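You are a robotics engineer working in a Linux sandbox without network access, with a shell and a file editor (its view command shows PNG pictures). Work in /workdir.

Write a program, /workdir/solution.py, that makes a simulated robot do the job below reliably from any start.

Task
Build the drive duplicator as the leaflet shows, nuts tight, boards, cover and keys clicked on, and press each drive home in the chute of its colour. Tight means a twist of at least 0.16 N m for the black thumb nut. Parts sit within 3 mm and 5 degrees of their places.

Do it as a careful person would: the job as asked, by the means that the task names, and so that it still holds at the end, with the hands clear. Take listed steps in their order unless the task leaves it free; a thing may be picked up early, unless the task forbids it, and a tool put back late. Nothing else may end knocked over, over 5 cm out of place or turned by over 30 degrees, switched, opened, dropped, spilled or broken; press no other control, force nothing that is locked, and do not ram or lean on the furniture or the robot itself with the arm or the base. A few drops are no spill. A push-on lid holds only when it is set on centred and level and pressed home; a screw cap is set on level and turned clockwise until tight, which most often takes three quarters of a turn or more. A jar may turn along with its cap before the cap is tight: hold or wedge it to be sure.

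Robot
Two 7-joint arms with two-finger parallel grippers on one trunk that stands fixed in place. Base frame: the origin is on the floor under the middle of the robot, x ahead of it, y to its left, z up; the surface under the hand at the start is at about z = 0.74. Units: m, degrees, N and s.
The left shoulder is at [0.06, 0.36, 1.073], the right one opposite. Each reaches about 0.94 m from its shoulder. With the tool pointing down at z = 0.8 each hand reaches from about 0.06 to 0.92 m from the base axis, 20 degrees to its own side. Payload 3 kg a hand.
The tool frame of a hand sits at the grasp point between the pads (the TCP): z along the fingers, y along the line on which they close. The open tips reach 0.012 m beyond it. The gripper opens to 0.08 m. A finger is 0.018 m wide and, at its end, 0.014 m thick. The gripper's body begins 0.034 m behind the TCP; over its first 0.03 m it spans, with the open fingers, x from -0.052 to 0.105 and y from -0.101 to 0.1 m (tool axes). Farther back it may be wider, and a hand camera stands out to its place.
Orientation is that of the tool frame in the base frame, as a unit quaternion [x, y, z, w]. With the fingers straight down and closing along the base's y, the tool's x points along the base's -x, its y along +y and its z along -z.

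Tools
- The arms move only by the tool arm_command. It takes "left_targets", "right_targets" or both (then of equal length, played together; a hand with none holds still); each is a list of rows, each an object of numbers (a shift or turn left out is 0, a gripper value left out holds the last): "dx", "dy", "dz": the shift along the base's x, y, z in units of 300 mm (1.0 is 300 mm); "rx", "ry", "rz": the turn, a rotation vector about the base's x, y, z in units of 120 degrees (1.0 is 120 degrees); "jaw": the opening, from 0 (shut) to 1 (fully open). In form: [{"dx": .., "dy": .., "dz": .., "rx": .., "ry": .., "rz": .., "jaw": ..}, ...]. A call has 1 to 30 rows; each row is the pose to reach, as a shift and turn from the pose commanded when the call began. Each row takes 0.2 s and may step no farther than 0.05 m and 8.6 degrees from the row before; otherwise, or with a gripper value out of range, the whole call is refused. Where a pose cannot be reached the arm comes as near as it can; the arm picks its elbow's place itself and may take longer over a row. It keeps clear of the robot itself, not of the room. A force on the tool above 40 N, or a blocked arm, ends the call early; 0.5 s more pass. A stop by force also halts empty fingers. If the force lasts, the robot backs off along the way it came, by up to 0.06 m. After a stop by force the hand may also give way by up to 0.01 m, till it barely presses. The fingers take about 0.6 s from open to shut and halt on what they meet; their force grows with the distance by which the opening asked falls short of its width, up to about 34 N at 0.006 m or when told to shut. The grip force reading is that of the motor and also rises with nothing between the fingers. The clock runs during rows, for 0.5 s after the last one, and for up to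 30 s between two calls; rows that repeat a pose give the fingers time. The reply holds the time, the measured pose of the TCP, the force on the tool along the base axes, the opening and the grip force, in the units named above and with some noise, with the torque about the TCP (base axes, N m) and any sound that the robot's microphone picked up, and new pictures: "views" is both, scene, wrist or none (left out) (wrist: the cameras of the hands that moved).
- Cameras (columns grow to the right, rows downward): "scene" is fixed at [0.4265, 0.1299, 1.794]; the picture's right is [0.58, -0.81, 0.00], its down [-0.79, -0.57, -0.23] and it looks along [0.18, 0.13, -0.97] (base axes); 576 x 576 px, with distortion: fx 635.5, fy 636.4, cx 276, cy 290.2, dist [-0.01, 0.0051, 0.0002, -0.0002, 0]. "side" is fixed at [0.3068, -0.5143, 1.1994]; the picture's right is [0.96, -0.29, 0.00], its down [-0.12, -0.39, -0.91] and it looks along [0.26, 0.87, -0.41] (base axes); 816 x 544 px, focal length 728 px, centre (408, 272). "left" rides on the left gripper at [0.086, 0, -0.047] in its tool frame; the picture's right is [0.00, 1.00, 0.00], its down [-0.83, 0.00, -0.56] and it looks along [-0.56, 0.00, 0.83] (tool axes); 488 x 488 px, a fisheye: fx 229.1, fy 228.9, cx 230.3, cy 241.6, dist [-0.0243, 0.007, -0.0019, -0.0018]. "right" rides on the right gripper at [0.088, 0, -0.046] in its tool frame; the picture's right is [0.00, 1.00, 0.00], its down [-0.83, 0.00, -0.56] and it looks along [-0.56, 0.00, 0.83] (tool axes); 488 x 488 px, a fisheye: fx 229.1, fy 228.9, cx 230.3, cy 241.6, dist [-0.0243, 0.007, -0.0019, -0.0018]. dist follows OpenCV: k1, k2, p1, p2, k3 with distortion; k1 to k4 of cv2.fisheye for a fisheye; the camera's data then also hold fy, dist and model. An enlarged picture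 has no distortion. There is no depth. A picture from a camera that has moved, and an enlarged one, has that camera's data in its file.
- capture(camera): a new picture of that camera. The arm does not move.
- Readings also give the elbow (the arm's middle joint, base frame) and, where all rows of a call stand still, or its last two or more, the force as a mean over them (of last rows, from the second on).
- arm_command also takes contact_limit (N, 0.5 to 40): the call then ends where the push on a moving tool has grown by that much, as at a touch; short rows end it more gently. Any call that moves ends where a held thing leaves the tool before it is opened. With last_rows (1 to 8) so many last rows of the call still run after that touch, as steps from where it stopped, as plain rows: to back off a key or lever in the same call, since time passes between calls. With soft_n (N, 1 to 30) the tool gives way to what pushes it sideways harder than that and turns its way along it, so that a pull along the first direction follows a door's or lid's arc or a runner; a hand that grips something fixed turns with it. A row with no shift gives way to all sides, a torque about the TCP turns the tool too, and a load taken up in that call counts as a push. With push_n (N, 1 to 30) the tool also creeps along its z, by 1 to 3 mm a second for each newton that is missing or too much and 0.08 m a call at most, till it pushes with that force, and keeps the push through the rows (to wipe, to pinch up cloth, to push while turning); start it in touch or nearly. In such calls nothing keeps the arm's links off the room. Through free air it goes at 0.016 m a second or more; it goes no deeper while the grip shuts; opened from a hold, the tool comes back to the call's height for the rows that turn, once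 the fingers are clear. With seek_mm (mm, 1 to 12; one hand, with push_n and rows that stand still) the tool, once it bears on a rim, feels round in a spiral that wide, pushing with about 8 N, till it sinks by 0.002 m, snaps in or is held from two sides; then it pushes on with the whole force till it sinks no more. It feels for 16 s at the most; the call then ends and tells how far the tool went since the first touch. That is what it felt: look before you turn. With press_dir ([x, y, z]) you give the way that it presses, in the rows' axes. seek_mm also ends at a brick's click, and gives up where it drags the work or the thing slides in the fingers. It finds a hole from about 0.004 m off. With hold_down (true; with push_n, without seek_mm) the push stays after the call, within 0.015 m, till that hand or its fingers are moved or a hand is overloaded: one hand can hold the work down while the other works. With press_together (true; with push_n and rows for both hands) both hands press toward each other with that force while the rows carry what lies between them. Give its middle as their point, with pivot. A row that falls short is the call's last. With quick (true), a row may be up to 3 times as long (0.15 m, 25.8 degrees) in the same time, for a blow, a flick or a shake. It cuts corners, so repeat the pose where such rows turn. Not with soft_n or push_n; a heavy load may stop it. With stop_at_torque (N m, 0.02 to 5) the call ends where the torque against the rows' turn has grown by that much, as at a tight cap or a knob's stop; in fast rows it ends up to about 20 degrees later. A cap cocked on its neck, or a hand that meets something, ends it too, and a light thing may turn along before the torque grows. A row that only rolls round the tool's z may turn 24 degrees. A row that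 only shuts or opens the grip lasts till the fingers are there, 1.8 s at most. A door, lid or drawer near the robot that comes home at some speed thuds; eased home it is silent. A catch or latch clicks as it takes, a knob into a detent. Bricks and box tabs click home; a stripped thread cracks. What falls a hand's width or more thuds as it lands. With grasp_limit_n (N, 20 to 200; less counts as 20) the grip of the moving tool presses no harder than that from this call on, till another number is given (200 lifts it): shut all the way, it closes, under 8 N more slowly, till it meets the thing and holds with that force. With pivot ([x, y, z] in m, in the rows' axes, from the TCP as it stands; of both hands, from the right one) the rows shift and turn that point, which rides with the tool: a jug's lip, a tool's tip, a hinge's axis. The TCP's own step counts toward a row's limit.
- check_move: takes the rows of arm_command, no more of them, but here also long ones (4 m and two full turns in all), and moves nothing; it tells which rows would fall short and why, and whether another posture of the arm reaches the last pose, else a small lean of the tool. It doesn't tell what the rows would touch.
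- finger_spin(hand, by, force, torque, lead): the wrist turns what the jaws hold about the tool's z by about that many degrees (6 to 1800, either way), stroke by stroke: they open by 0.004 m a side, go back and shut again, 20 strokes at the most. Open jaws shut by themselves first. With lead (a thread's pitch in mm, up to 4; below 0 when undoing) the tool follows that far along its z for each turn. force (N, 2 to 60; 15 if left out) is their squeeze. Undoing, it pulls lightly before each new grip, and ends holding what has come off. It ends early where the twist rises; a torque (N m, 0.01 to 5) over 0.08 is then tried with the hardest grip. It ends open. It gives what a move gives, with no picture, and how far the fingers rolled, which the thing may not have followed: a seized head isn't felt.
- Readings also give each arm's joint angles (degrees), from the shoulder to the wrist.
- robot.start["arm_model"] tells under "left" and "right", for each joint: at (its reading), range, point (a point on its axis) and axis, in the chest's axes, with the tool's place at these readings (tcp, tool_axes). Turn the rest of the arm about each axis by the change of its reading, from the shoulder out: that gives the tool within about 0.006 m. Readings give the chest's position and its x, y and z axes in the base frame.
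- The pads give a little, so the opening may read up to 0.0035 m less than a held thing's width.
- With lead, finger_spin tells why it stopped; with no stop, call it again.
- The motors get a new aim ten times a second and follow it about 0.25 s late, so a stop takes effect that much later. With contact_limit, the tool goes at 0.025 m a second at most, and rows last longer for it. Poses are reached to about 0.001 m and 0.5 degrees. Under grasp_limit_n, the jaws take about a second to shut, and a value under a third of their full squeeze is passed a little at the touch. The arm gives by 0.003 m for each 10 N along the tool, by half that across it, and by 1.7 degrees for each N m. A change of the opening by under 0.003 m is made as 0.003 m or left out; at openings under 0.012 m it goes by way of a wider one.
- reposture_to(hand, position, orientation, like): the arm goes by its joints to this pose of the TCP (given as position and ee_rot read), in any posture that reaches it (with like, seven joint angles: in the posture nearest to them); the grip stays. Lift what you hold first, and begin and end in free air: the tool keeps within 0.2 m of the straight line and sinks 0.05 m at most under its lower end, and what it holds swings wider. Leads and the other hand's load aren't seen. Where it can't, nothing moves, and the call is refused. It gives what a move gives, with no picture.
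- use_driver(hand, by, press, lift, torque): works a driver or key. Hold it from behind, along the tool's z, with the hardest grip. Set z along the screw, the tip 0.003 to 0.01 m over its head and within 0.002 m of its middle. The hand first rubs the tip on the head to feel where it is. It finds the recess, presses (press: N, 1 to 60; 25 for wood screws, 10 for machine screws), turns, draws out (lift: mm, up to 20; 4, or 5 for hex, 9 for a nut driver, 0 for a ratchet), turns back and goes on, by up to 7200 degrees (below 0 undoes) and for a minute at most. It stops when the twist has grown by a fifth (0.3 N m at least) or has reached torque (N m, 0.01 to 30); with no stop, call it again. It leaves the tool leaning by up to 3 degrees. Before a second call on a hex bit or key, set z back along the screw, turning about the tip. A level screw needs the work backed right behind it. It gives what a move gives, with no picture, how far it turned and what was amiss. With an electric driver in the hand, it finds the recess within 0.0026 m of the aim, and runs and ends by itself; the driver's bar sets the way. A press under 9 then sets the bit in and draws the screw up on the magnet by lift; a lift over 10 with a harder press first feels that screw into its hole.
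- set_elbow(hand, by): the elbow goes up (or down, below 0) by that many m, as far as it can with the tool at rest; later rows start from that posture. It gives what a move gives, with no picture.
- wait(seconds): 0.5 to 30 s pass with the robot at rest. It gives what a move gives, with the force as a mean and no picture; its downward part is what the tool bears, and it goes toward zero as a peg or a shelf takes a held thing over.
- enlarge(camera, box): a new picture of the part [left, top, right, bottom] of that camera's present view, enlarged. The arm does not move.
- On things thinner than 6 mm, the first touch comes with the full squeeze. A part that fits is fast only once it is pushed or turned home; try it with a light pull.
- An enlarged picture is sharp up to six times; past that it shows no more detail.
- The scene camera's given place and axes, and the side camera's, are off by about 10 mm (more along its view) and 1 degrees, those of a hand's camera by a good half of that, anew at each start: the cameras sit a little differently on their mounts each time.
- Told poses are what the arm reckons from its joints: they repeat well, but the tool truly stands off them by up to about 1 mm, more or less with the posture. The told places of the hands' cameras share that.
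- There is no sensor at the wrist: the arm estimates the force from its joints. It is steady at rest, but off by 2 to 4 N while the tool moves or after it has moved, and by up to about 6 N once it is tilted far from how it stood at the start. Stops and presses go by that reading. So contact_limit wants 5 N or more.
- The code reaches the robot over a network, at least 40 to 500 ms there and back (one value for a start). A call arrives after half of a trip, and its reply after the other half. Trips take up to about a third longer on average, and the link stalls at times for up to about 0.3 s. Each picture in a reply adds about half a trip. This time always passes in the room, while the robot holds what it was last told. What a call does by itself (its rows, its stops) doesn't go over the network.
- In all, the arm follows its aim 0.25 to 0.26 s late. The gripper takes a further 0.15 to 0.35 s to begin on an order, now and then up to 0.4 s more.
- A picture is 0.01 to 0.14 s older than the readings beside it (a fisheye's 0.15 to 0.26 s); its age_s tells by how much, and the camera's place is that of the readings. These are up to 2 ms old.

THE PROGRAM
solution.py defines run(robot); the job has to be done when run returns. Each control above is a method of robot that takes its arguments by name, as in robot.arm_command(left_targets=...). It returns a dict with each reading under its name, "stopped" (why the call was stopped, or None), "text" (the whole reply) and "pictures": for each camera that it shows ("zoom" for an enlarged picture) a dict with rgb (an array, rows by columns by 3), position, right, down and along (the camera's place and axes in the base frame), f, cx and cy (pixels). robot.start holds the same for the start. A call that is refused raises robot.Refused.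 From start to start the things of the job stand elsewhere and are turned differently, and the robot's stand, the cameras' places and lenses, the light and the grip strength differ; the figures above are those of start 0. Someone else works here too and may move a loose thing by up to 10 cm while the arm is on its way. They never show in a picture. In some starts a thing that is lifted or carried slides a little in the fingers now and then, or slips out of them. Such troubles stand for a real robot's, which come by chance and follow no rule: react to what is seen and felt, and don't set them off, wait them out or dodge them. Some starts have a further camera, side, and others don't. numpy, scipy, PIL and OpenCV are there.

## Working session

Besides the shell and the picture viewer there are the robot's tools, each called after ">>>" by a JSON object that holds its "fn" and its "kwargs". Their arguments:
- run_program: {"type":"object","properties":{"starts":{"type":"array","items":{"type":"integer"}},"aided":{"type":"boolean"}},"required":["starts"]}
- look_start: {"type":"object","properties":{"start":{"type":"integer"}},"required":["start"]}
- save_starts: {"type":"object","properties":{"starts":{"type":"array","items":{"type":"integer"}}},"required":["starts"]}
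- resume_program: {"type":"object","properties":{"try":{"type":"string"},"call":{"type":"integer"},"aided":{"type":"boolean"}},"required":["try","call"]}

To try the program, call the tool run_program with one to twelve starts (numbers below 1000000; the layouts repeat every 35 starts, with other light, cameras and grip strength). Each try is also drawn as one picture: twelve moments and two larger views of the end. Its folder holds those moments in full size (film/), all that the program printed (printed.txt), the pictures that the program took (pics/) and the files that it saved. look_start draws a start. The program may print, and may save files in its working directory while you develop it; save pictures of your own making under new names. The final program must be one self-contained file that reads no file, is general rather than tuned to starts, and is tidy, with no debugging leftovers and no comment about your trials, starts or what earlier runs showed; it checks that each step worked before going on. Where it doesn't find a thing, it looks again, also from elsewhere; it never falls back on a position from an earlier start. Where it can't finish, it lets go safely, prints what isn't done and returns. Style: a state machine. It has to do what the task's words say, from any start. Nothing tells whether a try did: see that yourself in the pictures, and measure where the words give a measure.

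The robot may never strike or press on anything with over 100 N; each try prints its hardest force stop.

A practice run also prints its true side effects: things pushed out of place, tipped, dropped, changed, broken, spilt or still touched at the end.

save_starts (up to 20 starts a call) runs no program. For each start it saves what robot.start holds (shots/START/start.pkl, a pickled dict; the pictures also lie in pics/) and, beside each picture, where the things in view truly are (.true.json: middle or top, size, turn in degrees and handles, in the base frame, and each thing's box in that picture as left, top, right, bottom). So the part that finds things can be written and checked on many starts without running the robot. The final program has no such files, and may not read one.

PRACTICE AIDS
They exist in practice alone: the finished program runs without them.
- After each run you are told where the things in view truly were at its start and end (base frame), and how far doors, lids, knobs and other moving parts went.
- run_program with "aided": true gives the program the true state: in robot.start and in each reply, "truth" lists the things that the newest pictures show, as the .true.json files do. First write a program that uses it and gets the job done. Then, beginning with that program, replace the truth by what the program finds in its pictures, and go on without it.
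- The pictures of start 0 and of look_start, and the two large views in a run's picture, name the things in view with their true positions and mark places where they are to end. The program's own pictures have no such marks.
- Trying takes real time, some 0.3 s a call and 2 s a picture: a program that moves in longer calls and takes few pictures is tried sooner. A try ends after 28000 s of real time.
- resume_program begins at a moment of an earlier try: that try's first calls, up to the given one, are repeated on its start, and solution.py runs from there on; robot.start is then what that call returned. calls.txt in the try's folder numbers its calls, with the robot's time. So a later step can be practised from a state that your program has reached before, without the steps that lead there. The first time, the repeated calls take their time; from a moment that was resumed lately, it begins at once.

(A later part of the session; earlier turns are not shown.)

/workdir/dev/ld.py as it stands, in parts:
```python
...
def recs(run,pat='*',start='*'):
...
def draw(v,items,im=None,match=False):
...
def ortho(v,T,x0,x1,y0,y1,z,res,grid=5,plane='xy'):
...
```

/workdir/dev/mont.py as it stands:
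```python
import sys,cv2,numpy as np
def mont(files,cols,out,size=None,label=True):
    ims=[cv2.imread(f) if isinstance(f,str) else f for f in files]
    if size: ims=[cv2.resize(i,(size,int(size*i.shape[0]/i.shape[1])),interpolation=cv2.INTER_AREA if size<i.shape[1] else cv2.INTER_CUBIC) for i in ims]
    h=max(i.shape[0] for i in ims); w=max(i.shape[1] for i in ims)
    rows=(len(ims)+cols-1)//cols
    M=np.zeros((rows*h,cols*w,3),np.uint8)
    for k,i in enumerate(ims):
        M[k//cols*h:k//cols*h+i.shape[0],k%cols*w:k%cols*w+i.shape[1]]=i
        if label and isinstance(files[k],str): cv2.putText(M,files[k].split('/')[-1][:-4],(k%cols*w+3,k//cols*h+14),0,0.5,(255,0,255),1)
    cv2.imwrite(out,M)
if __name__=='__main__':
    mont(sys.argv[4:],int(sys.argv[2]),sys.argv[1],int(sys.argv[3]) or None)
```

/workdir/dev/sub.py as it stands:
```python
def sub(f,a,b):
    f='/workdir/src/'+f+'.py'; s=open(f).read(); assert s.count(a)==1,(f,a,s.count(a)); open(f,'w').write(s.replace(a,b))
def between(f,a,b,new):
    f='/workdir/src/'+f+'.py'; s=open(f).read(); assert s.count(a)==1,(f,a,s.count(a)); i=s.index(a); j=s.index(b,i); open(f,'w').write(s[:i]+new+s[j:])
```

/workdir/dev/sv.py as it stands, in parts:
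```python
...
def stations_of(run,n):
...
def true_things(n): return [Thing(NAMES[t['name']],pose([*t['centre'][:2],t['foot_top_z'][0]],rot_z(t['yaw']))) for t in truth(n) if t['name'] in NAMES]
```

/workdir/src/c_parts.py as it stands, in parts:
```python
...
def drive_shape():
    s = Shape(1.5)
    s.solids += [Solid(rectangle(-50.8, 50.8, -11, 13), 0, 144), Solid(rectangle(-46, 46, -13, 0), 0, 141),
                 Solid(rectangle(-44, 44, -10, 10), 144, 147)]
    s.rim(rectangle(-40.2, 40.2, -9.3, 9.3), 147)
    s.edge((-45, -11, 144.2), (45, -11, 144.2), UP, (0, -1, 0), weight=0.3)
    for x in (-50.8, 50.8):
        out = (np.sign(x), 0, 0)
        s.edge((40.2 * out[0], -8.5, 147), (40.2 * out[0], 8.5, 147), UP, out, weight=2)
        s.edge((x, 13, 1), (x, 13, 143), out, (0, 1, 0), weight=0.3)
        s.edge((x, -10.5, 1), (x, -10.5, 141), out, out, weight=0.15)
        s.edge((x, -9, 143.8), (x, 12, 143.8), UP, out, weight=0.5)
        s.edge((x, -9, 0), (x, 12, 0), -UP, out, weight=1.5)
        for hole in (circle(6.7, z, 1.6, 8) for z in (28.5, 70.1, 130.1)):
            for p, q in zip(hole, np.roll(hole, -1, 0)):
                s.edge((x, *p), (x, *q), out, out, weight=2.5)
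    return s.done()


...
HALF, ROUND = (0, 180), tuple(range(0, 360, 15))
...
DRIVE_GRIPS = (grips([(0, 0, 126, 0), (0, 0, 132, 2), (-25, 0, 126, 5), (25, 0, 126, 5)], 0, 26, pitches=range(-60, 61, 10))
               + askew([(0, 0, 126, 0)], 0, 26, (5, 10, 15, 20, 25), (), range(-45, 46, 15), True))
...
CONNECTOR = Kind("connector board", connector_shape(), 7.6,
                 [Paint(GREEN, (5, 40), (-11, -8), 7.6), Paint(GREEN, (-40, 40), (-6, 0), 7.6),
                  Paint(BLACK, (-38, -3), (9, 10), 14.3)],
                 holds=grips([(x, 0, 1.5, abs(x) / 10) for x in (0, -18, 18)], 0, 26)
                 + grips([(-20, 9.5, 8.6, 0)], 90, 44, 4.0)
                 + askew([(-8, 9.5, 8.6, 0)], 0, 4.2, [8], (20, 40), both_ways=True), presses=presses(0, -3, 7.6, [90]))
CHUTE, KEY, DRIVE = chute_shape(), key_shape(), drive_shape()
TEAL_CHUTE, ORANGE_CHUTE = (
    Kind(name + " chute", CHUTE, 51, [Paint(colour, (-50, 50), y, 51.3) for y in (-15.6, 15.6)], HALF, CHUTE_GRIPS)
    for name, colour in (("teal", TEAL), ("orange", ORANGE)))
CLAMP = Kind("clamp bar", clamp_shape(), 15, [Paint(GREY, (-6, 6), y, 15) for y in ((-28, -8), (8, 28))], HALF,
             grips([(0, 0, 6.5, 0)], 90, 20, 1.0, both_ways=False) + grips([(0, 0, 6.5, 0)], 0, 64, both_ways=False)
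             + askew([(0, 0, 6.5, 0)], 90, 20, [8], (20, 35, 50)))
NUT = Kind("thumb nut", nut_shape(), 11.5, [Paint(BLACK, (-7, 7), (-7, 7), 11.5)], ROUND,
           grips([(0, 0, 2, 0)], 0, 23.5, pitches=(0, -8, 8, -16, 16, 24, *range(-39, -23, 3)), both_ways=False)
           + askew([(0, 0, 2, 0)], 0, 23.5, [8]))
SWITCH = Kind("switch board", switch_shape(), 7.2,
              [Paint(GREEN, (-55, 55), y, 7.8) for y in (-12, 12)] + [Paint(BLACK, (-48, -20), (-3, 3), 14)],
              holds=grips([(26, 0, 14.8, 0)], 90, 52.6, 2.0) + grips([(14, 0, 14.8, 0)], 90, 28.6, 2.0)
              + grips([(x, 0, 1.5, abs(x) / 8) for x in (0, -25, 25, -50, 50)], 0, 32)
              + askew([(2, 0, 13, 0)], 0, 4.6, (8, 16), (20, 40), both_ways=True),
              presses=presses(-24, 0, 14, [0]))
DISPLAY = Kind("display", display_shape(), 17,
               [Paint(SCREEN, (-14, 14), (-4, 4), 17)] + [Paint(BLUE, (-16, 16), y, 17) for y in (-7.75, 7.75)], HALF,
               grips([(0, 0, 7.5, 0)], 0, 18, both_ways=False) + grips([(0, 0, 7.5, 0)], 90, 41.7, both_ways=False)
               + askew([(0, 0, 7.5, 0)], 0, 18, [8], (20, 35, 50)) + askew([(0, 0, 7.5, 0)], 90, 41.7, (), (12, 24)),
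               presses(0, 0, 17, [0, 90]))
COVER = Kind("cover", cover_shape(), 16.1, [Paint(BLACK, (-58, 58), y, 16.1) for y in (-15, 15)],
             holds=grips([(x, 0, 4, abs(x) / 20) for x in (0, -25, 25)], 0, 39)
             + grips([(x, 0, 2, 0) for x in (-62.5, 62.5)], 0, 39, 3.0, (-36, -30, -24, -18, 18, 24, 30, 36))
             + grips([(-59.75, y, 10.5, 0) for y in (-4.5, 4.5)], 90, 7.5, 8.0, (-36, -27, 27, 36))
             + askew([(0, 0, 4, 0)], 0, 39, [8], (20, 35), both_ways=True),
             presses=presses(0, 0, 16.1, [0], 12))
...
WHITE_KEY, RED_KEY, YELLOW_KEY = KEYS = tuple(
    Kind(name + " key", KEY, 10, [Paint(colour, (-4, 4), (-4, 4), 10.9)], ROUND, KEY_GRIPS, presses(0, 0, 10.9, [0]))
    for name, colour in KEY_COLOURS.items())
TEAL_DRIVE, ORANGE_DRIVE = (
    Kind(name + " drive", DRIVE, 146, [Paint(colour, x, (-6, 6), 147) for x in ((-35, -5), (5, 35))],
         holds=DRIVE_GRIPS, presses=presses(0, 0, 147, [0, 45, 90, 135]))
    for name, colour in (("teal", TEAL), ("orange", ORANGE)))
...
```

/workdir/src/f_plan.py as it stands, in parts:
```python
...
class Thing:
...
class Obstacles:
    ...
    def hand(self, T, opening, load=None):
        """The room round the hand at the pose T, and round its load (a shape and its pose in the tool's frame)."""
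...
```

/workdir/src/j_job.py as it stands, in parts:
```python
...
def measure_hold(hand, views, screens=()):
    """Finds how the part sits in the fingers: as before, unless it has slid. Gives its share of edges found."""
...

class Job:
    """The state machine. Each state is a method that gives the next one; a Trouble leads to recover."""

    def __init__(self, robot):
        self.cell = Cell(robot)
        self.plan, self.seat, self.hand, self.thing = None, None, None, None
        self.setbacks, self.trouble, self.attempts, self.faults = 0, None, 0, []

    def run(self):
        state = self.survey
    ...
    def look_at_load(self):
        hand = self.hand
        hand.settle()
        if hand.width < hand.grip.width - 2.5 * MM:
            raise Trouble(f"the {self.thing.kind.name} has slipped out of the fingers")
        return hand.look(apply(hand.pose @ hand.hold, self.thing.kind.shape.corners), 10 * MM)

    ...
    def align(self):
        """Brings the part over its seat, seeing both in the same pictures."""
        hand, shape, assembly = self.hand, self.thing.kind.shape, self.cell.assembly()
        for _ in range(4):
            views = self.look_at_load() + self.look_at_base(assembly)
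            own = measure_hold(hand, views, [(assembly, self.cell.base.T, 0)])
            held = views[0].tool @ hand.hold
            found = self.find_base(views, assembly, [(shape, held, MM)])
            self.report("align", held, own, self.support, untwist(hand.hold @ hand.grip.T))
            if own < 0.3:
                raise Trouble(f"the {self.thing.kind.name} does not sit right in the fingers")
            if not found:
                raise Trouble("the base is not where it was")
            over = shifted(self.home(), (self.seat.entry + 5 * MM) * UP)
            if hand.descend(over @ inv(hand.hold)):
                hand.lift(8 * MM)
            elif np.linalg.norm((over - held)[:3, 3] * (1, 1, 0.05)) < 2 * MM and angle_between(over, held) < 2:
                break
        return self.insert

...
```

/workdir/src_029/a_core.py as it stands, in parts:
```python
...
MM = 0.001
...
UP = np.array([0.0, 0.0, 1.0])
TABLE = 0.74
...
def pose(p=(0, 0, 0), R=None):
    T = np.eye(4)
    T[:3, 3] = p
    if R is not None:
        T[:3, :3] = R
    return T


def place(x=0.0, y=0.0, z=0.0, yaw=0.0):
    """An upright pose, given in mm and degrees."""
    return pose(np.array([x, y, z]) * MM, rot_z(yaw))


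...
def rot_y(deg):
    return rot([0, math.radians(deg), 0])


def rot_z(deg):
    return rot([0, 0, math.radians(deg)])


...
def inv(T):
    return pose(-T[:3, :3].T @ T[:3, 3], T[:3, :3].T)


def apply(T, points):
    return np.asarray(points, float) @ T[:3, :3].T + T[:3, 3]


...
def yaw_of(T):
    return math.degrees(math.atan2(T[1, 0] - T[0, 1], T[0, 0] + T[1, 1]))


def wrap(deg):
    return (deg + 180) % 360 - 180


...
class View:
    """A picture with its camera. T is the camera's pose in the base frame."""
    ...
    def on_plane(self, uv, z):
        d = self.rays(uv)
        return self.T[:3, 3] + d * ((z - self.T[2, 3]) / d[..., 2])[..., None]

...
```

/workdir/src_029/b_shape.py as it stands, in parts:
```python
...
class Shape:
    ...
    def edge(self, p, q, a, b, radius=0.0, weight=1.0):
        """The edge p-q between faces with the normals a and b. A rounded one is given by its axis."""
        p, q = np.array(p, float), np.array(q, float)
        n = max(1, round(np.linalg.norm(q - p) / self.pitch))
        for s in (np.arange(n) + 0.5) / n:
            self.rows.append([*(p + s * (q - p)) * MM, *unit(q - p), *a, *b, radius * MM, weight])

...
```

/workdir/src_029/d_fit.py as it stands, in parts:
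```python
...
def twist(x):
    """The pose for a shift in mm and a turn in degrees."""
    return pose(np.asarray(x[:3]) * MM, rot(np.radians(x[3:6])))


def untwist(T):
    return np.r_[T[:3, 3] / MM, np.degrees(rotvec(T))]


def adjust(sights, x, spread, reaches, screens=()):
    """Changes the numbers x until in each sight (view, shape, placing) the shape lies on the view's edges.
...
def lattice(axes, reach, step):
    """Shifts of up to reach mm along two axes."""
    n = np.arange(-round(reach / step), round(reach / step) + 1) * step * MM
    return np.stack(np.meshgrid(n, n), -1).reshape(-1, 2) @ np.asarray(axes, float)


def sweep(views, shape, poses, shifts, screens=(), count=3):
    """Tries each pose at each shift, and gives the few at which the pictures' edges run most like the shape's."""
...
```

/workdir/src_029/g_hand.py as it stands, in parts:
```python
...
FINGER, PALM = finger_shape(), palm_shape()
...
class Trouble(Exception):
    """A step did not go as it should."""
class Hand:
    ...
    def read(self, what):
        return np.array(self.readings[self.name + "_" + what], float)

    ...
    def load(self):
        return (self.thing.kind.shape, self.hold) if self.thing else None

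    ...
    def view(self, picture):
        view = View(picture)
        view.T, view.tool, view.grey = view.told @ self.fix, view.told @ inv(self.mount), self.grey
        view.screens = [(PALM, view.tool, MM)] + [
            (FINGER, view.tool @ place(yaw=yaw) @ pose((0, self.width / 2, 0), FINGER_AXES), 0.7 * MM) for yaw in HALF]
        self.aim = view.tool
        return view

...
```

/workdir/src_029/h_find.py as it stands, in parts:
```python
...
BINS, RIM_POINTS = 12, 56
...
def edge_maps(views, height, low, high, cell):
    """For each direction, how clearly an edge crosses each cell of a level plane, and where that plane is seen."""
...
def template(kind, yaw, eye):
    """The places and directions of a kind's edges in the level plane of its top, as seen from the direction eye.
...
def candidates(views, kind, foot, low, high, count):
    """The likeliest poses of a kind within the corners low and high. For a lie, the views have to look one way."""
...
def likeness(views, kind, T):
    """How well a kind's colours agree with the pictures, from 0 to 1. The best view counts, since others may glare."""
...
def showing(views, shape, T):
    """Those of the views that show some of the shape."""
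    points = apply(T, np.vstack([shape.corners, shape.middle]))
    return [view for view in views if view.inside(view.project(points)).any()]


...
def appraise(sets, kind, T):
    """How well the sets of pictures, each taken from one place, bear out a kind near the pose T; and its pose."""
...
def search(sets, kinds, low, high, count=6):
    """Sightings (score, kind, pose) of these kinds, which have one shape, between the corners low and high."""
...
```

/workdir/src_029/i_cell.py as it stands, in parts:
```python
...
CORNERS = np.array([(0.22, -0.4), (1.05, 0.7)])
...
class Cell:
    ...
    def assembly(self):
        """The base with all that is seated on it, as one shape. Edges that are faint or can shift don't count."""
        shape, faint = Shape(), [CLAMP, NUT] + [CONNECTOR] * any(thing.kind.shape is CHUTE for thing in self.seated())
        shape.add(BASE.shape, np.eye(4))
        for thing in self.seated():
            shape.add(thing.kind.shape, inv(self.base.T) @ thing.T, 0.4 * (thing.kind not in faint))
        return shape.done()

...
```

```bash
cd /workdir && cat > dev/t65.py <<'E'
exec(open('/workdir/dev/ld.py').read())
R={r['n']:r for r in recs(31,'*',31) if r['n'] in (66,67,69,70)}
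g=[g for g in DRIVE_GRIPS if g.askew and abs(g.T[0,2]+0.26)<0.01 and g.T[1,1]>0][0]
g2=[g for g in DRIVE_GRIPS if g.askew and abs(g.T[0,2]+0.26)<0.01 and g.T[1,1]<0][0]
for a in (66,69):
    V=[R[a]['v'],R[a+1]['v']]; t=[t for t in R[a]['truth'] if t['name']=='source drive'][0]; print(t['centre'],t['yaw'],t['tilt'],t['foot_top_z'])
    tool=V[0].tool; gg=min((g,g2),key=lambda g:abs(wrap(yaw_of(tool@inv(g.T))-t['yaw'])))
    pads,own=tool@place(z=7),place(z=-7)@inv(gg.T)
    sights=[(v,DRIVE,lambda x,_:pads@twist(x)@own) for v in V]; res=[]
    for tilt in range(-15,16,3):
        T=sweep(V,DRIVE,[pads@pose(R=rot_y(tilt))@own],lattice([tool[:3,0],UP],7,0.7),count=1)[0]
        x,s=adjust(sights,untwist(inv(pads)@T@inv(own)),(2,1,5,2,10,3),(1.2,0.8,0.5,0.4)); T=pads@twist(x)@own; res.append((s,T))
        print(tilt,x.round(1),round(s,2),((np.array(t['centre'])-apply(T,DRIVE.middle))*1e3).round(1))
    err=lambda f:np.linalg.norm(np.array(t['centre'])-apply(f[1],DRIVE.middle))
    ims=[draw(v,[(DRIVE,T)]) for T in (max(res,key=lambda f:f[0])[1],min(res,key=err)[1]) for v in V]
h=600
cv2.imwrite('/workdir/v/a.png',np.hstack([cv2.resize(ims[i],(700,700),interpolation=cv2.INTER_AREA) for i in (0,2)])); print(ims[0].shape)
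E
python3 dev/t65.py
```

```text
[0.536, 0.134, 0.892] 2.0 0 [0.818, 0.965]
-15 [ -3.4   0.1  -2.4   0.5 -11.8   0.5] 0.73 [-16.2  -0.7  -4.4]
-12 [ -2.6  -0.4  -3.7   1.6 -12.3   1.4] 0.76 [-16.3   1.1  -6. ]
-9 [-7.   0.3  4.3 -0.2 -8.3  0.3] 0.64 [-14.2  -1.6   3.6]
-6 [-6.6  0.3  4.1 -0.9 -8.  -1.4] 0.74 [-13.5  -2.8   3.3]
-3 [-0.2 -0.2  0.2 -0.2 -2.5  0.1] 0.77 [-2.8 -0.9 -1.9]
0 [ 2.1  0.1 -1.2 -0.2 -0.8 -0.1] 0.82 [ 0.9 -1.  -3.8]
3 [ 0.9  0.1  3.1 -0.   2.6  0. ] 0.71 [ 4.3 -0.8  0.5]
6 [-4.6 -0.1 -3.1  0.   5.9  0.7] 0.71 [ 0.8 -0.4 -4.4]
9 [-6.3 -0.  -0.6  0.   9.2 -0.1] 0.63 [ 3.2 -0.6 -2.1]
12 [ 1.7 -0.   4.6 -0.2 11.8 -0.2] 0.52 [15.  -0.4  0.2]
15 [ 3.9  0.3  2.1 -0.6 14.9 -0.8] 0.57 [19.6 -1.1 -3.7]
[0.545, 0.132, 0.88] 4.0 5 [0.802, 0.957]
-15 [ -2.7  -0.1   1.1   0.5 -10.2   1. ] 0.82 [-7.6 -0.5 -1. ]
-12 [ -3.1  -0.1   1.3   0.5 -10.6   1. ] 0.81 [-8.2 -0.5 -0.7]
-9 [-0.1 -0.1 -0.5  0.  -7.6  0.3] 0.81 [-2.8 -0.9 -2.9]
-6 [ 1.6  0.2 -1.6 -0.1 -6.  -0. ] 0.79 [ 0.3 -1.1 -4.3]
-3 [ 0.4  0.1  1.3 -0.5 -2.9 -0.2] 0.55 [ 3.1 -1.3 -1. ]
0 [ 5.9  0.2 -1.9 -0.7  0.8 -0.6] 0.66 [11.5 -1.1 -5.6]
3 [ 2.6  0.2  4.1 -0.3  2.7 -0.5] 0.66 [11.8 -0.7  0.9]
6 [ 1.5 -0.4  7.2  0.5  6.   0.5] 0.48 [14.9  1.1  3.9]
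9 [ 5.1 -0.4  6.1  0.5  8.4  0.6] 0.53 [20.4  1.5  1.4]
12 [ 1.6  0.2  3.9  0.5 12.  -0.4] 0.45 [20.2  0.8 -0.5]
15 [-2.7 -0.1  4.  -0.2 15.2 -0. ] 0.39 [19.3  0.3 -0.2]
(488, 488, 3)
```

View /workdir/v/a.png

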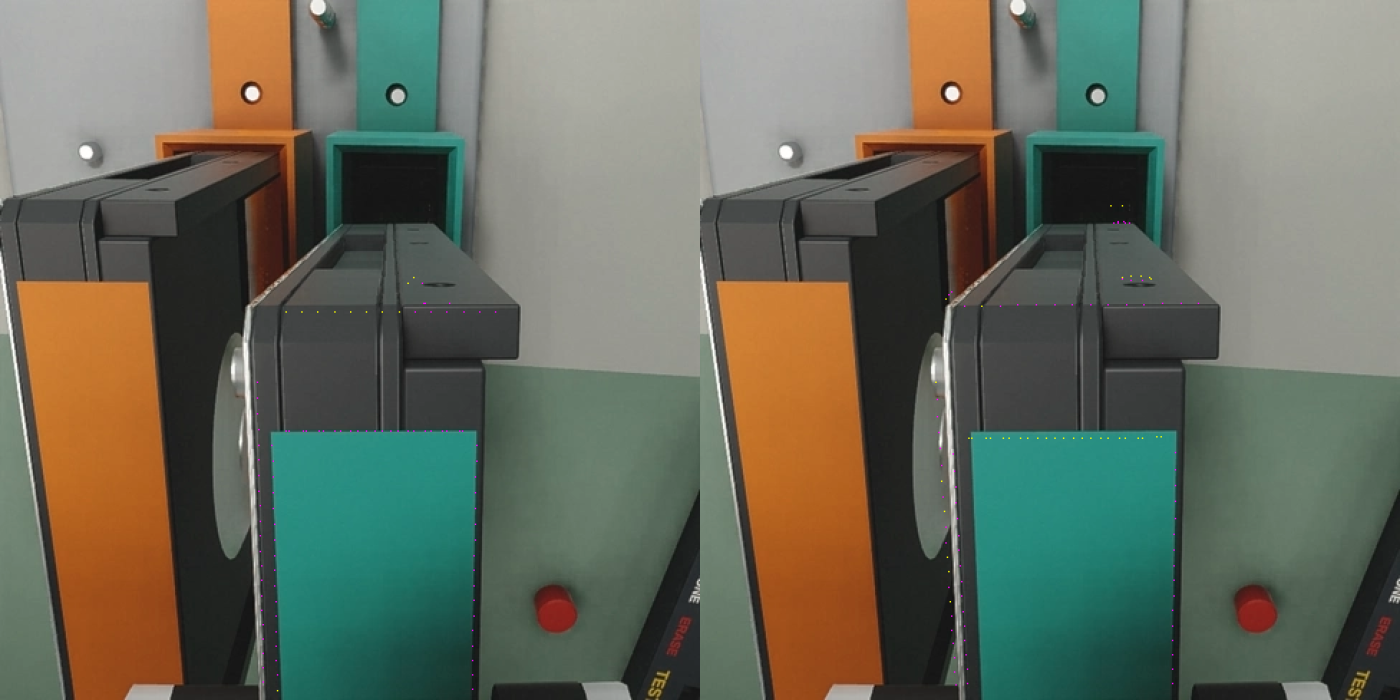

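```bash
cd /workdir && cat > dev/t66.py <<'E'
exec(open('/workdir/dev/ld.py').read())
import os,re,types
for d in sorted(glob.glob('/workdir/runs/02[02368]_start*')+glob.glob('/workdir/runs/031_start*'))[int(sys.argv[1])::2]:
    if not os.path.exists(d+'/log.txt'): continue
    out=d.split('/')[-1]
    for m in re.finditer(r'== (teal|orange) drive -> (?:teal|orange).* z \[ *([-\d.]+).* pic (\d+)',open(d+'/log.txt').read()):
        n=int(m[3]); F=[f for k in range(n,n+6) for f in glob.glob(d+'/p%03d_align.pkl'%k)][:2]
        if len(F)<2: continue
        V=[]
        for f in F:
            r=pickle.load(open(f,'rb'))
            if r['pic']['rgb'].ndim<3: r['pic']['rgb']=cv2.imdecode(r['pic']['rgb'],1)
            v=View(r['pic']); v.T=v.told@r['fix']; v.tool=r['tool']; v.screens=[(PALM if a else FINGER,T,g) for a,T,g in r['screens']]; V.append(v)
            if len(V)==1: tr=r['truth']
        t=[t for t in tr if t['name']==('source drive' if m[1]=='teal' else 'target drive')]
        if not t or t[0].get('tilt',0)>2 or t[0]['foot_top_z'][0]<0.78: continue
        t=t[0]; T=pose([*t['centre'][:2],t['foot_top_z'][0]],rot_z(t['yaw'])); S=[]
        for flip in HALF:
            h=types.SimpleNamespace(thing=Thing(TEAL_DRIVE,T),hold=inv(V[0].tool)@T@place(yaw=flip))
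            S.append(measure_hold(h,V))
        eye=apply(inv(T),V[0].T[:3,3])/MM
        out+=' | e%.0f %.2f %.2f%s'%(abs(eye[0]),*S,'!' if S[0]<S[1]+0.05 else '')
    if '|' in out: print(out,flush=True)
E
(OMP_NUM_THREADS=1 python3 dev/t66.py 0 > /tmp/a0 2>&1 &  OMP_NUM_THREADS=1 python3 dev/t66.py 1 > /tmp/a1 2>&1; wait); cat /tmp/a0 /tmp/a1
```

```text
020_start1 | e88 0.91 0.77 | e91 0.98 0.71
020_start6 | e78 0.99 0.65 | e82 0.97 0.70 | e81 0.95 0.76
022_start11 | e87 0.85 0.74 | e76 0.70 0.72! | e76 0.70 0.72!
023_start13 | e92 0.97 0.71 | e101 0.97 0.75
023_start22 | e92 0.97 0.73 | e103 0.94 0.76
026_start18 | e79 0.90 0.78 | e85 0.97 0.77
026_start21 | e89 0.97 0.81 | e85 1.00 0.78
026_start25 | e82 0.95 0.79 | e81 0.83 0.78!
028_start28 | e83 0.88 0.80 | e98 0.96 0.68
028_start32 | e94 1.00 0.79 | e105 0.94 0.71
031_start29 | e87 0.89 0.82 | e105 1.01 0.69
031_start6 | e80 0.87 0.79 | e81 0.95 0.73
022_start10 | e109 0.89 0.55 | e87 0.86 0.71
023_start15 | e94 0.94 0.77 | e84 0.89 0.77 | e83 0.92 0.75 | e83 0.92 0.75
023_start20 | e80 0.90 0.69 | e81 0.97 0.75
026_start16 | e84 0.93 0.67 | e87 0.92 0.60
026_start19 | e90 0.99 0.79 | e100 0.87 0.54
026_start24 | e84 0.96 0.82 | e96 0.87 0.66
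026_start26 | e80 0.94 0.83 | e94 0.79 0.51 | e80 0.91 0.77
028_start29 | e85 0.89 0.77 | e102 1.00 0.71 | e88 0.91 0.75
028_start31 | e83 0.93 0.75 | e67 0.85 0.72
028_start33 | e89 0.90 0.81 | e99 0.91 0.72
031_start1 | e90 0.95 0.77 | e92 0.96 0.77
031_start31 | e85 0.97 0.67 | e67 0.84 0.79! | e82 0.94 0.77 | e97 0.93 0.77 | e60 0.78 0.76!
```

```bash
cd /workdir && cat > dev/t67.py <<'E'
exec(open('/workdir/dev/ld.py').read())
import re,types
ims=[]
for d,col in (('028_start32','teal'),('026_start21','orange')):
    d='/workdir/runs/'+d
    m=re.search(r'== (%s) drive -> (?:teal|orange).* z \[ *([-\d.]+).* pic (\d+)'%col,open(d+'/log.txt').read())
    n=int(m[3]); F=[f for k in range(n,n+6) for f in glob.glob(d+'/p%03d_align.pkl'%k)][:2]; V=[]
    for f in F:
        r=pickle.load(open(f,'rb')); r['pic']['rgb']=cv2.imdecode(r['pic']['rgb'],1)
        v=View(r['pic']); v.T=v.told@r['fix']; v.tool=r['tool']; v.screens=[(PALM if a else FINGER,T,g) for a,T,g in r['screens']]; V.append(v)
        if len(V)==1: tr=r['truth']
    t=[t for t in tr if t['name']==('source drive' if m[1]=='teal' else 'target drive')][0]
    T=pose([*t['centre'][:2],t['foot_top_z'][0]],rot_z(t['yaw']))
    h=types.SimpleNamespace(thing=Thing(TEAL_DRIVE,T),hold=inv(V[0].tool)@T); measure_hold(h,V); T=V[0].tool@h.hold
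    s=np.sign(apply(inv(T),V[0].T[:3,3])[0]); print(s,apply(inv(T),V[0].T[:3,3])/MM)
    a=ortho(V[0],T,*sorted((s*34,s*58)),-16,16,143.8,0.05,2)
    b=ortho(V[0],T,-16,16,-5,150,s*50.8,0.08,0,'yz'); b=cv2.resize(b,(b.shape[1],a.shape[0]))
    ims+=[a,b]
cv2.imwrite('/workdir/v/a.png',np.hstack(ims))
E
python3 dev/t67.py
```

```text
1.0 [ 94.455  -2.265 175.846]
1.0 [ 89.409   3.318 192.59 ]
```

View /workdir/v/a.png

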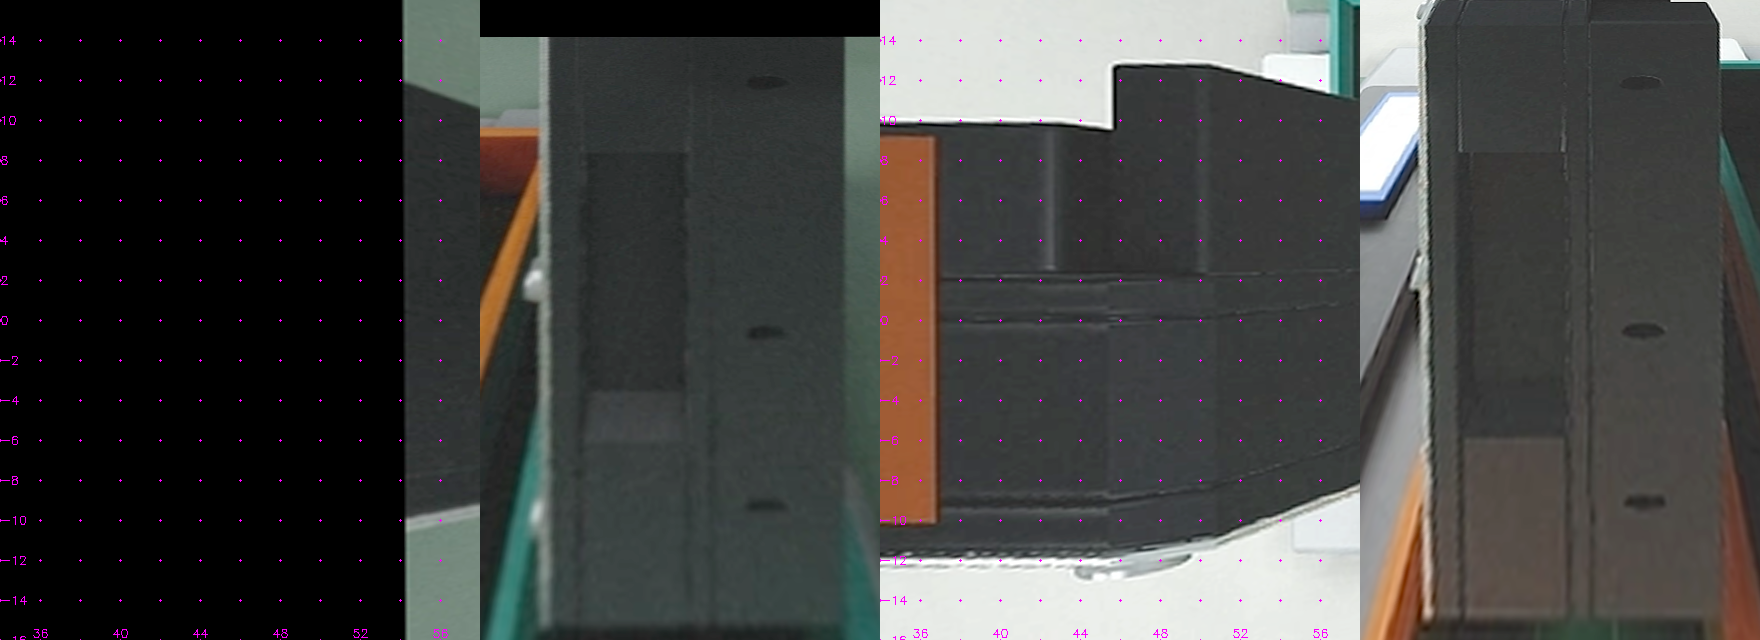

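```bash
cd /workdir && python3 - <<'E'
exec(open('/workdir/dev/sub.py').read())
sub('c_parts','''        s.edge((x, -9, 0), (x, 12, 0), -UP, out, weight=1.5)
''','''        s.edge((x, -9, 0), (x, 12, 0), -UP, out, weight=1.5)
        rail = [(out[0] * u, v, 144) for u, v in ((45.9, 10), (45.9, 12.8), (50, 12.8))]
        for p, q in zip(rail, rail[1:]):
            s.edge(p, q, UP, UP, weight=5)
''')
E
(OMP_NUM_THREADS=1 python3 dev/t66.py 0 > /tmp/a0 2>&1 &  OMP_NUM_THREADS=1 python3 dev/t66.py 1 > /tmp/a1 2>&1; wait); cat /tmp/a0 /tmp/a1
```

```text
020_start1 | e88 0.92 0.71 | e91 0.94 0.70
020_start6 | e78 0.97 0.62 | e82 0.95 0.69 | e81 0.95 0.70
022_start11 | e87 0.91 0.70 | e76 0.79 0.77! | e76 0.79 0.77!
023_start13 | e92 0.93 0.67 | e101 0.97 0.69
023_start22 | e92 0.97 0.73 | e103 0.92 0.73
026_start18 | e79 0.92 0.73 | e85 0.92 0.74
026_start21 | e89 0.95 0.79 | e85 1.00 0.73
026_start25 | e82 0.96 0.62 | e81 0.86 0.75
028_start28 | e83 0.84 0.75 | e98 0.95 0.68
028_start32 | e94 0.95 0.80 | e105 0.94 0.71
031_start29 | e87 0.88 0.75 | e105 0.95 0.74
031_start6 | e80 0.79 0.76! | e81 0.95 0.81
022_start10 | e109 0.89 0.59 | e87 0.88 0.72
023_start15 | e94 0.92 0.72 | e84 0.90 0.70 | e83 0.92 0.69 | e83 0.92 0.69
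023_start20 | e80 0.90 0.71 | e81 0.98 0.74
026_start16 | e84 0.93 0.64 | e87 0.93 0.59
026_start19 | e90 0.98 0.71 | e100 0.87 0.54
026_start24 | e84 0.96 0.75 | e96 0.91 0.63
026_start26 | e80 0.94 0.82 | e94 0.79 0.55 | e80 0.93 0.75
028_start29 | e85 0.94 0.71 | e102 0.90 0.67 | e88 0.93 0.73
028_start31 | e83 0.93 0.74 | e67 0.86 0.76
028_start33 | e89 0.95 0.82 | e99 0.91 0.61
031_start1 | e90 0.98 0.70 | e92 0.96 0.72
031_start31 | e85 0.94 0.75 | e67 0.89 0.76 | e82 0.94 0.76 | e97 0.88 0.78 | e60 0.81 0.74
```

```bash
cd /workdir && python3 - <<'E'
exec(open('/workdir/dev/sub.py').read())
sub('j_job','''class Job:
''','''def turned_round(hand, views):
    """Whether a held drive faces the other way than was thought. If so, the hold and the grip are put right."""
    same, other = copy.copy(hand), copy.copy(hand)
    other.hold = hand.hold @ place(yaw=180)
    if measure_hold(other, views) < measure_hold(same, views) + 0.04:
        return False
    hand.hold = other.hold
    hand.grip = min(DRIVE_GRIPS, key=lambda grip: np.linalg.norm((grip.T - inv(other.hold)) * (1, 1, 1, 25)))
    return True


class Job:
''')
sub('j_job','''        hand, shape, assembly = self.hand, self.thing.kind.shape, self.cell.assembly()
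        for _ in range(4):''','''        hand, shape, assembly = self.hand, self.thing.kind.shape, self.cell.assembly()
        if shape is DRIVE and not self.attempts and turned_round(hand, self.look_at_load()):
            raise Trouble(f"the {self.thing.kind.name} is held the wrong way round")
        for _ in range(4):''')
E
cat dev/sv.py; cat > dev/t68.py <<'E'
exec(open('/workdir/dev/sv.py').read())
for run,n,k in ((22,15,COVER),(23,23,COVER),(23,17,NUT)):
    S,C=stations_of(run,n); sets=[s.zooms for s in S]; tt=true_things(n)
    print(run,n,[(h[1].round(2)) for h in C['hands']] if C else None)
    F=search(sets,[k],*CORNERS)
    for t in [t for t in tt if t.kind is k]:
        print(' true',t.T[:2,3],round(yaw_of(t.T)),'appraise',round(appraise(sets,k,t.T)[0],2),'like',round(likeness(showing(sum(sets,[]),k.shape,t.T),k,t.T),2))
    for s,_,T in F: print('   ',round(s,2),T[:2,3],round(yaw_of(T)))
E
OMP_NUM_THREADS=1 python3 dev/t68.py
```

```text
exec(open('/workdir/dev/feas2.py').read().split("if __name__")[0])
import hashlib
class St: pass
def stations_of(run,n):
    st=Fake(n).start
    C=pickle.load(open('/workdir/dev/cache/%s.pkl'%hashlib.md5(repr(np.round(np.r_[st['left_position'],st['right_position'],st['pictures']['scene']['position']],3).tolist()).encode()).hexdigest()[:10],'rb'))
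    R=recs(run,'survey',n)[:72]; out=[]
    for k in range(0,72,12):
        s=St(); fix,grey=C['hands'][R[k]['cam']=='right']
        for r in R[k:k+12]: r['v'].T=r['v'].told@fix; r['v'].grey=grey
        s.wholes=[R[k+i]['v'] for i in (0,10,11)]; s.zooms=[r['v'] for r in R[k+1:k+10]]; out.append(s)
    return out,C
def true_things(n): return [Thing(NAMES[t['name']],pose([*t['centre'][:2],t['foot_top_z'][0]],rot_z(t['yaw']))) for t in truth(n) if t['name'] in NAMES]
22 15 [array([ 5.18, -0.03, -0.03]), array([ 5.18, -0.03, -0.03])]
 true [0.922 0.412] -41 appraise 0.59 like 0.75
    0.3 [0.281 0.375] 89
    0.3 [0.281 0.375] -91
    0.34 [0.629 0.526] 0
    0.35 [0.626 0.526] 180
    0.32 [0.545 0.525] 180
    0.31 [0.551 0.525] 180
    0.33 [0.89  0.082] -91
    0.31 [ 0.634 -0.201] 0
    0.32 [ 0.634 -0.201] -180
    0.31 [ 0.742 -0.13 ] 60
23 23 [array([ 5.33, -0.02, -0.02]), array([ 5.24, -0.03, -0.04])]
 true [0.866 0.429] -92 appraise 0.71 like 0.85
    0.34 [ 0.644 -0.209] 0
    0.35 [ 0.644 -0.209] 180
    0.32 [ 0.673 -0.209] 0
    0.31 [ 0.673 -0.209] 180
    0.33 [ 0.633 -0.209] 0
    0.33 [ 0.633 -0.209] 180
    0.31 [ 0.763 -0.169] 85
    0.34 [ 0.644 -0.209] 0
    0.34 [ 0.644 -0.209] 180
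    0.42 [ 0.937 -0.011] 90
    0.43 [ 0.937 -0.02 ] -90
    0.44 [ 0.937 -0.028] 90
    0.41 [ 0.937 -0.033] -90
23 17 [array([ 5.09, -0.01, -0.02]), array([ 5.03, -0.06, -0.05])]
 true [0.509 0.102] -75 appraise 0.71 like 0.88
 true [ 0.917 -0.148] -128 appraise 0.3 like 0.81
    0.71 [0.509 0.107] 0
    0.36 [0.791 0.498] 0
    0.48 [0.509 0.107] 0
    0.35 [0.791 0.498] 0
    0.51 [0.509 0.107] 0
    0.7 [0.509 0.107] 0
    0.67 [0.509 0.107] 0
    0.3 [0.685 0.265] 0
    0.77 [ 0.918 -0.158] 0
    0.71 [0.508 0.101] 0
    0.73 [ 0.919 -0.158] 0
    0.3 [0.519 0.097] 0
    0.77 [ 0.918 -0.158] 0
```

```bash
cd /workdir; cat > dev/t68.py <<'E'
exec(open('/workdir/dev/sv.py').read())
ims=[]
for run,n,k in ((22,15,COVER),(23,23,COVER)):
    S,C=stations_of(run,n); sets=[s.zooms for s in S]; tt=true_things(n); t=[t for t in tt if t.kind is k][0]
    print('cache has',[T[:2,3] for nm,T in C['things'] if nm=='cover'],'true',t.T[:2,3])
    for views in sets:
        vs=showing(views,k.shape,t.T)
        if not vs: continue
        c=candidates(views,k,TABLE,t.T[:2,3]-0.15,t.T[:2,3]+0.15,6)
        print(' cam',views[0].T[:3,3].round(2),len(vs),[(((T[:2,3]-t.T[:2,3])*1e3).round(0).tolist(),round(wrap(2*(yaw_of(T)-yaw_of(t.T)))/2)) for T in c])
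        if np.linalg.norm(views[0].T[:2,3]-t.T[:2,3])<0.25: ims+=[cv2.resize(draw(v,[(k.shape,t.T)]),(380,380)) for v in vs][:2]
cv2.imwrite('/workdir/v/a.png',np.hstack(ims[:4]))
E
OMP_NUM_THREADS=1 python3 dev/t68.py
```

```text
cache has [array([0.921, 0.413])] true [0.922 0.412]
 cam [0.62 0.2  1.14] 1 [([-5.0, 2.0], 0), ([38.0, -38.0], -2), ([20.0, -21.0], 0), ([-19.0, -17.0], -7), ([2.0, -133.0], -45), ([3.0, -150.0], -48)]
 cam [0.78 0.38 1.14] 3 [([108.0, 112.0], 41), ([27.0, 112.0], 41), ([-9.0, 112.0], 41), ([2.0, 112.0], 41), ([-0.0, -0.0], 0), ([53.0, 112.0], 41)]
 cam [0.77 0.11 1.14] 1 [([-0.0, -0.0], 3), ([-11.0, -12.0], -5), ([17.0, -140.0], -69), ([-69.0, 112.0], 41), ([-48.0, 112.0], 41), ([-59.0, 112.0], 41)]
 cam [ 0.75 -0.15  1.14] 1 [([-9.0, -0.0], 0), ([-24.0, -21.0], -2), ([146.0, -4.0], -65), ([39.0, 96.0], 41), ([150.0, 7.0], -65), ([26.0, 96.0], 41)]
cache has [array([ 0.937, -0.028])] true [0.866 0.429]
 cam [0.45 0.36 1.14] 1 [([-11.0, 108.0], -88), ([-69.0, 108.0], 90), ([-140.0, -50.0], 6), ([-57.0, 108.0], 90), ([-86.0, 110.0], 90), ([-0.0, 108.0], -88)]
 cam [0.62 0.2  1.14] 2 [([-2.0, 3.0], 1), ([-133.0, 91.0], -88), ([-150.0, 91.0], -88), ([-124.0, 91.0], -88), ([2.0, 70.0], -4), ([-2.0, 26.0], 1)]
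 cam [0.78 0.38 1.14] 4 [([-2.0, 2.0], -2), ([-105.0, 96.0], -88), ([-116.0, 96.0], -88), ([-0.0, 26.0], -2), ([-88.0, 98.0], -88), ([-0.0, 36.0], 1)]
 cam [0.77 0.1  1.14] 2 [([3.0, -0.0], 1), ([12.0, -0.0], 1), ([-40.0, 82.0], -88), ([-59.0, 84.0], -88), ([-93.0, 82.0], -88), ([-104.0, 82.0], -88)]
 cam [ 0.75 -0.17  1.14] 1 [([5.0, 3.0], 1), ([15.0, 5.0], 1), ([5.0, -23.0], -2), ([7.0, 26.0], -2), ([14.0, -21.0], -2), ([7.0, 50.0], 1)]
```

View /workdir/v/a.png

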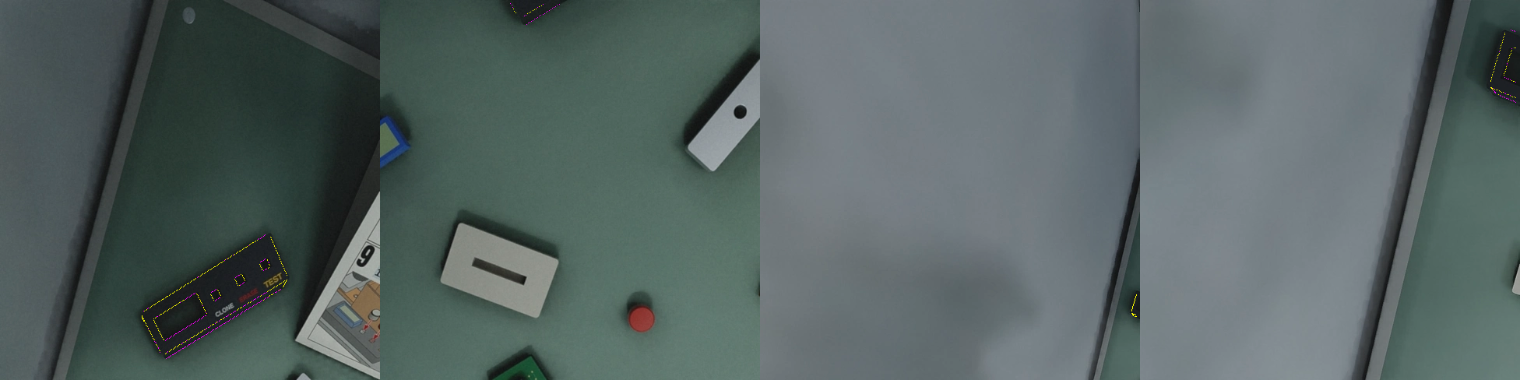

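```bash
cd /workdir && cat > dev/t69.py <<'E'
exec(open('/workdir/dev/sv.py').read())
def cands(views, kind, foot, low, high, count):
    eye, halves = UP, 1
    radius = np.linalg.norm(template(kind, 0, eye)[0], axis=1).max()
    cell = 0.65 * MM + radius / 60
    yaws = [0] if kind.round else np.linspace(0, 180 * halves, halves * round(2 * radius / cell), endpoint=False)
    templates = [template(kind, yaw, eye) for yaw in yaws]
    edge = math.ceil(max(np.abs(points).max() for points, _ in templates) / cell) + 1
    low = np.asarray(low) - edge * cell
    maps, seen = edge_maps(views, foot + kind.top, low, np.asarray(high) + edge * cell, cell)
    crowd = cv2.blur(maps.mean(0), (9, 9))
    for edges in maps:
        edges[:] = np.where(seen, cv2.GaussianBlur(edges, (0, 0), 0.7) - crowd, 0.15)
    n, m = np.array(seen.shape) - 2 * edge
    W=(0,0.5)
    best, turn = np.full((2,n, m), -1.0, np.float32), np.zeros((2,n, m),np.float32)
    for yaw, (points, bins) in zip(yaws, templates):
        across=((bins-bins[0]+BINS//4)%BINS>=BINS//2).astype(int)
        sums = np.zeros((2,n, m), np.float32)
        for g,k, (i, j) in zip(across,bins, edge + np.round(points / cell).astype(int)):
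            sums[g] += maps[k][i:i + n, j:j + m]
        al=(sums[0]+sums[1])/RIM_POINTS; mn=np.minimum(sums[0]/float((1-across).sum()),sums[1]/float(across.sum()))
        for w,b,t in zip(W,best,turn):
            score=(1-w)*al+w*mn
            t[score > b] = yaw; np.maximum(b, score,out=b)
    out=[]
    for b,t in zip(best,turn):
        peaks = np.argwhere((b >= cv2.dilate(b, np.ones((9, 9), np.uint8))) & (b > 0.2))
        peaks = peaks[np.argsort(-b[tuple(peaks.T)])[:count]]
        out.append([pose((*(low + (p + edge) * cell), foot), rot_z(t[tuple(p)])) for p in peaks])
    return out
L=[(22,15),(23,23),(23,17),(23,20),(22,10),(22,13),(28,31),(28,34),(28,30),(26,16),(23,27),(26,21)]
K=[CONNECTOR,TEAL_CHUTE,CLAMP,NUT,SWITCH,DISPLAY,COVER,RED_KEY,TEAL_DRIVE]
for run,n in L[int(sys.argv[1])::2]:
    S,C=stations_of(run,n); sets=[s.zooms for s in S]; tt=true_things(n); out='%2d'%n
    for k in K:
        th=[t for t in tt if t.kind.shape is k.shape]; hits=np.zeros((len(th),2),int)
        for views in sets:
            below, reach = views[0].T[:2, 3], 0.85 * (views[0].T[2, 3] - TABLE)
            if not any(np.abs(t.T[:2,3]-below).max()<reach for t in th): continue
            ends = np.vstack([view.on_plane(view.size * np.array([(0, 0), (0, 1), (1, 0), (1, 1)]), TABLE) for view in views])
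            near = np.max([CORNERS[0], below - reach, ends[:, :2].min(0)], 0); far = np.min([CORNERS[1], below + reach, ends[:, :2].max(0)], 0)
            for v,c in enumerate(cands(views,k,TABLE+4*MM*(k.shape is DRIVE),near,far,6)):
                for i,t in enumerate(th):
                    hits[i,v]+=any(np.linalg.norm((T-t.T)[:2,3])<0.008 and (k.round or abs(wrap(2*(yaw_of(T)-yaw_of(t.T))))<12) for T in c)
        out+=' %s:'%k.name[:3]+','.join('%d>%d'%tuple(h) for h in hits)
    print(out,flush=True)
E
(OMP_NUM_THREADS=1 timeout 560 python3 dev/t69.py 0 > /tmp/a0 2>&1 &  OMP_NUM_THREADS=1 timeout 560 python3 dev/t69.py 1 > /tmp/a1 2>&1; wait); cat /tmp/a0 /tmp/a1
```

```text
15 con:3>4,4>4 tea:4>4,4>4 cla:3>3,3>3 thu:4>4,3>3 swi:4>4 dis:3>3 cov:0>0 red:6>6,4>4 tea:3>4,1>1
17 con:2>4,2>2 tea:3>3,2>2 cla:3>3,2>2 thu:6>6,2>2 swi:3>2 dis:3>3 cov:2>3 red:2>2,2>2 tea:2>2,2>2
10 con:4>4,1>3 tea:4>4,3>4 cla:3>3,3>3 thu:4>4,6>6 swi:4>4 dis:4>4 cov:3>3 red:4>4,5>5 tea:2>2,2>2
31 con:1>4,3>4 tea:4>4,4>4 cla:3>3,3>3 thu:4>4,4>4 swi:4>4 dis:4>4 cov:2>3 red:5>5,5>5 tea:1>1,2>2
30 con:2>2,2>3 tea:4>4,3>3 cla:3>3,4>4 thu:4>4,4>4 swi:4>4 dis:4>4 cov:4>4 red:4>4,3>3 tea:1>1,1>2
27 con:2>3,3>4 tea:4>4,4>4 cla:4>4,4>4 thu:3>3,6>6 swi:2>2 dis:4>5 cov:1>4 red:4>4,3>3 tea:2>2,2>2
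23 con:4>5,1>3 tea:4>4,3>3 cla:3>3,4>4 thu:4>4,4>4 swi:4>4 dis:4>4 cov:0>3 red:4>4,4>4 tea:1>1,1>1
20 con:3>4,3>3 tea:4>4,4>4 cla:4>4,4>4 thu:2>2,1>1 swi:3>3 dis:2>2 cov:2>1 red:4>4,5>5 tea:2>2,2>2
13 con:1>3,2>4 tea:4>5,4>4 cla:3>4,2>2 thu:4>4,6>6 swi:3>3 dis:4>4 cov:1>3 red:3>3,5>5 tea:3>3,2>2
34 con:2>3,3>4 tea:4>4,4>4 cla:4>4,4>4 thu:4>4,4>4 swi:2>2 dis:1>1 cov:1>2 red:4>4,3>3 tea:2>3,2>2
16 con:2>4,3>3 tea:4>4,4>4 cla:4>4,3>3 thu:3>3,4>4 swi:3>3 dis:4>4 cov:3>4 red:4>4,4>4 tea:2>2,2>2
21 con:3>3,2>4 tea:4>4,4>4 cla:4>4,4>4 thu:4>4,4>4 swi:4>4 dis:4>4 cov:4>3 red:3>3,4>4 tea:2>2,2>2
```

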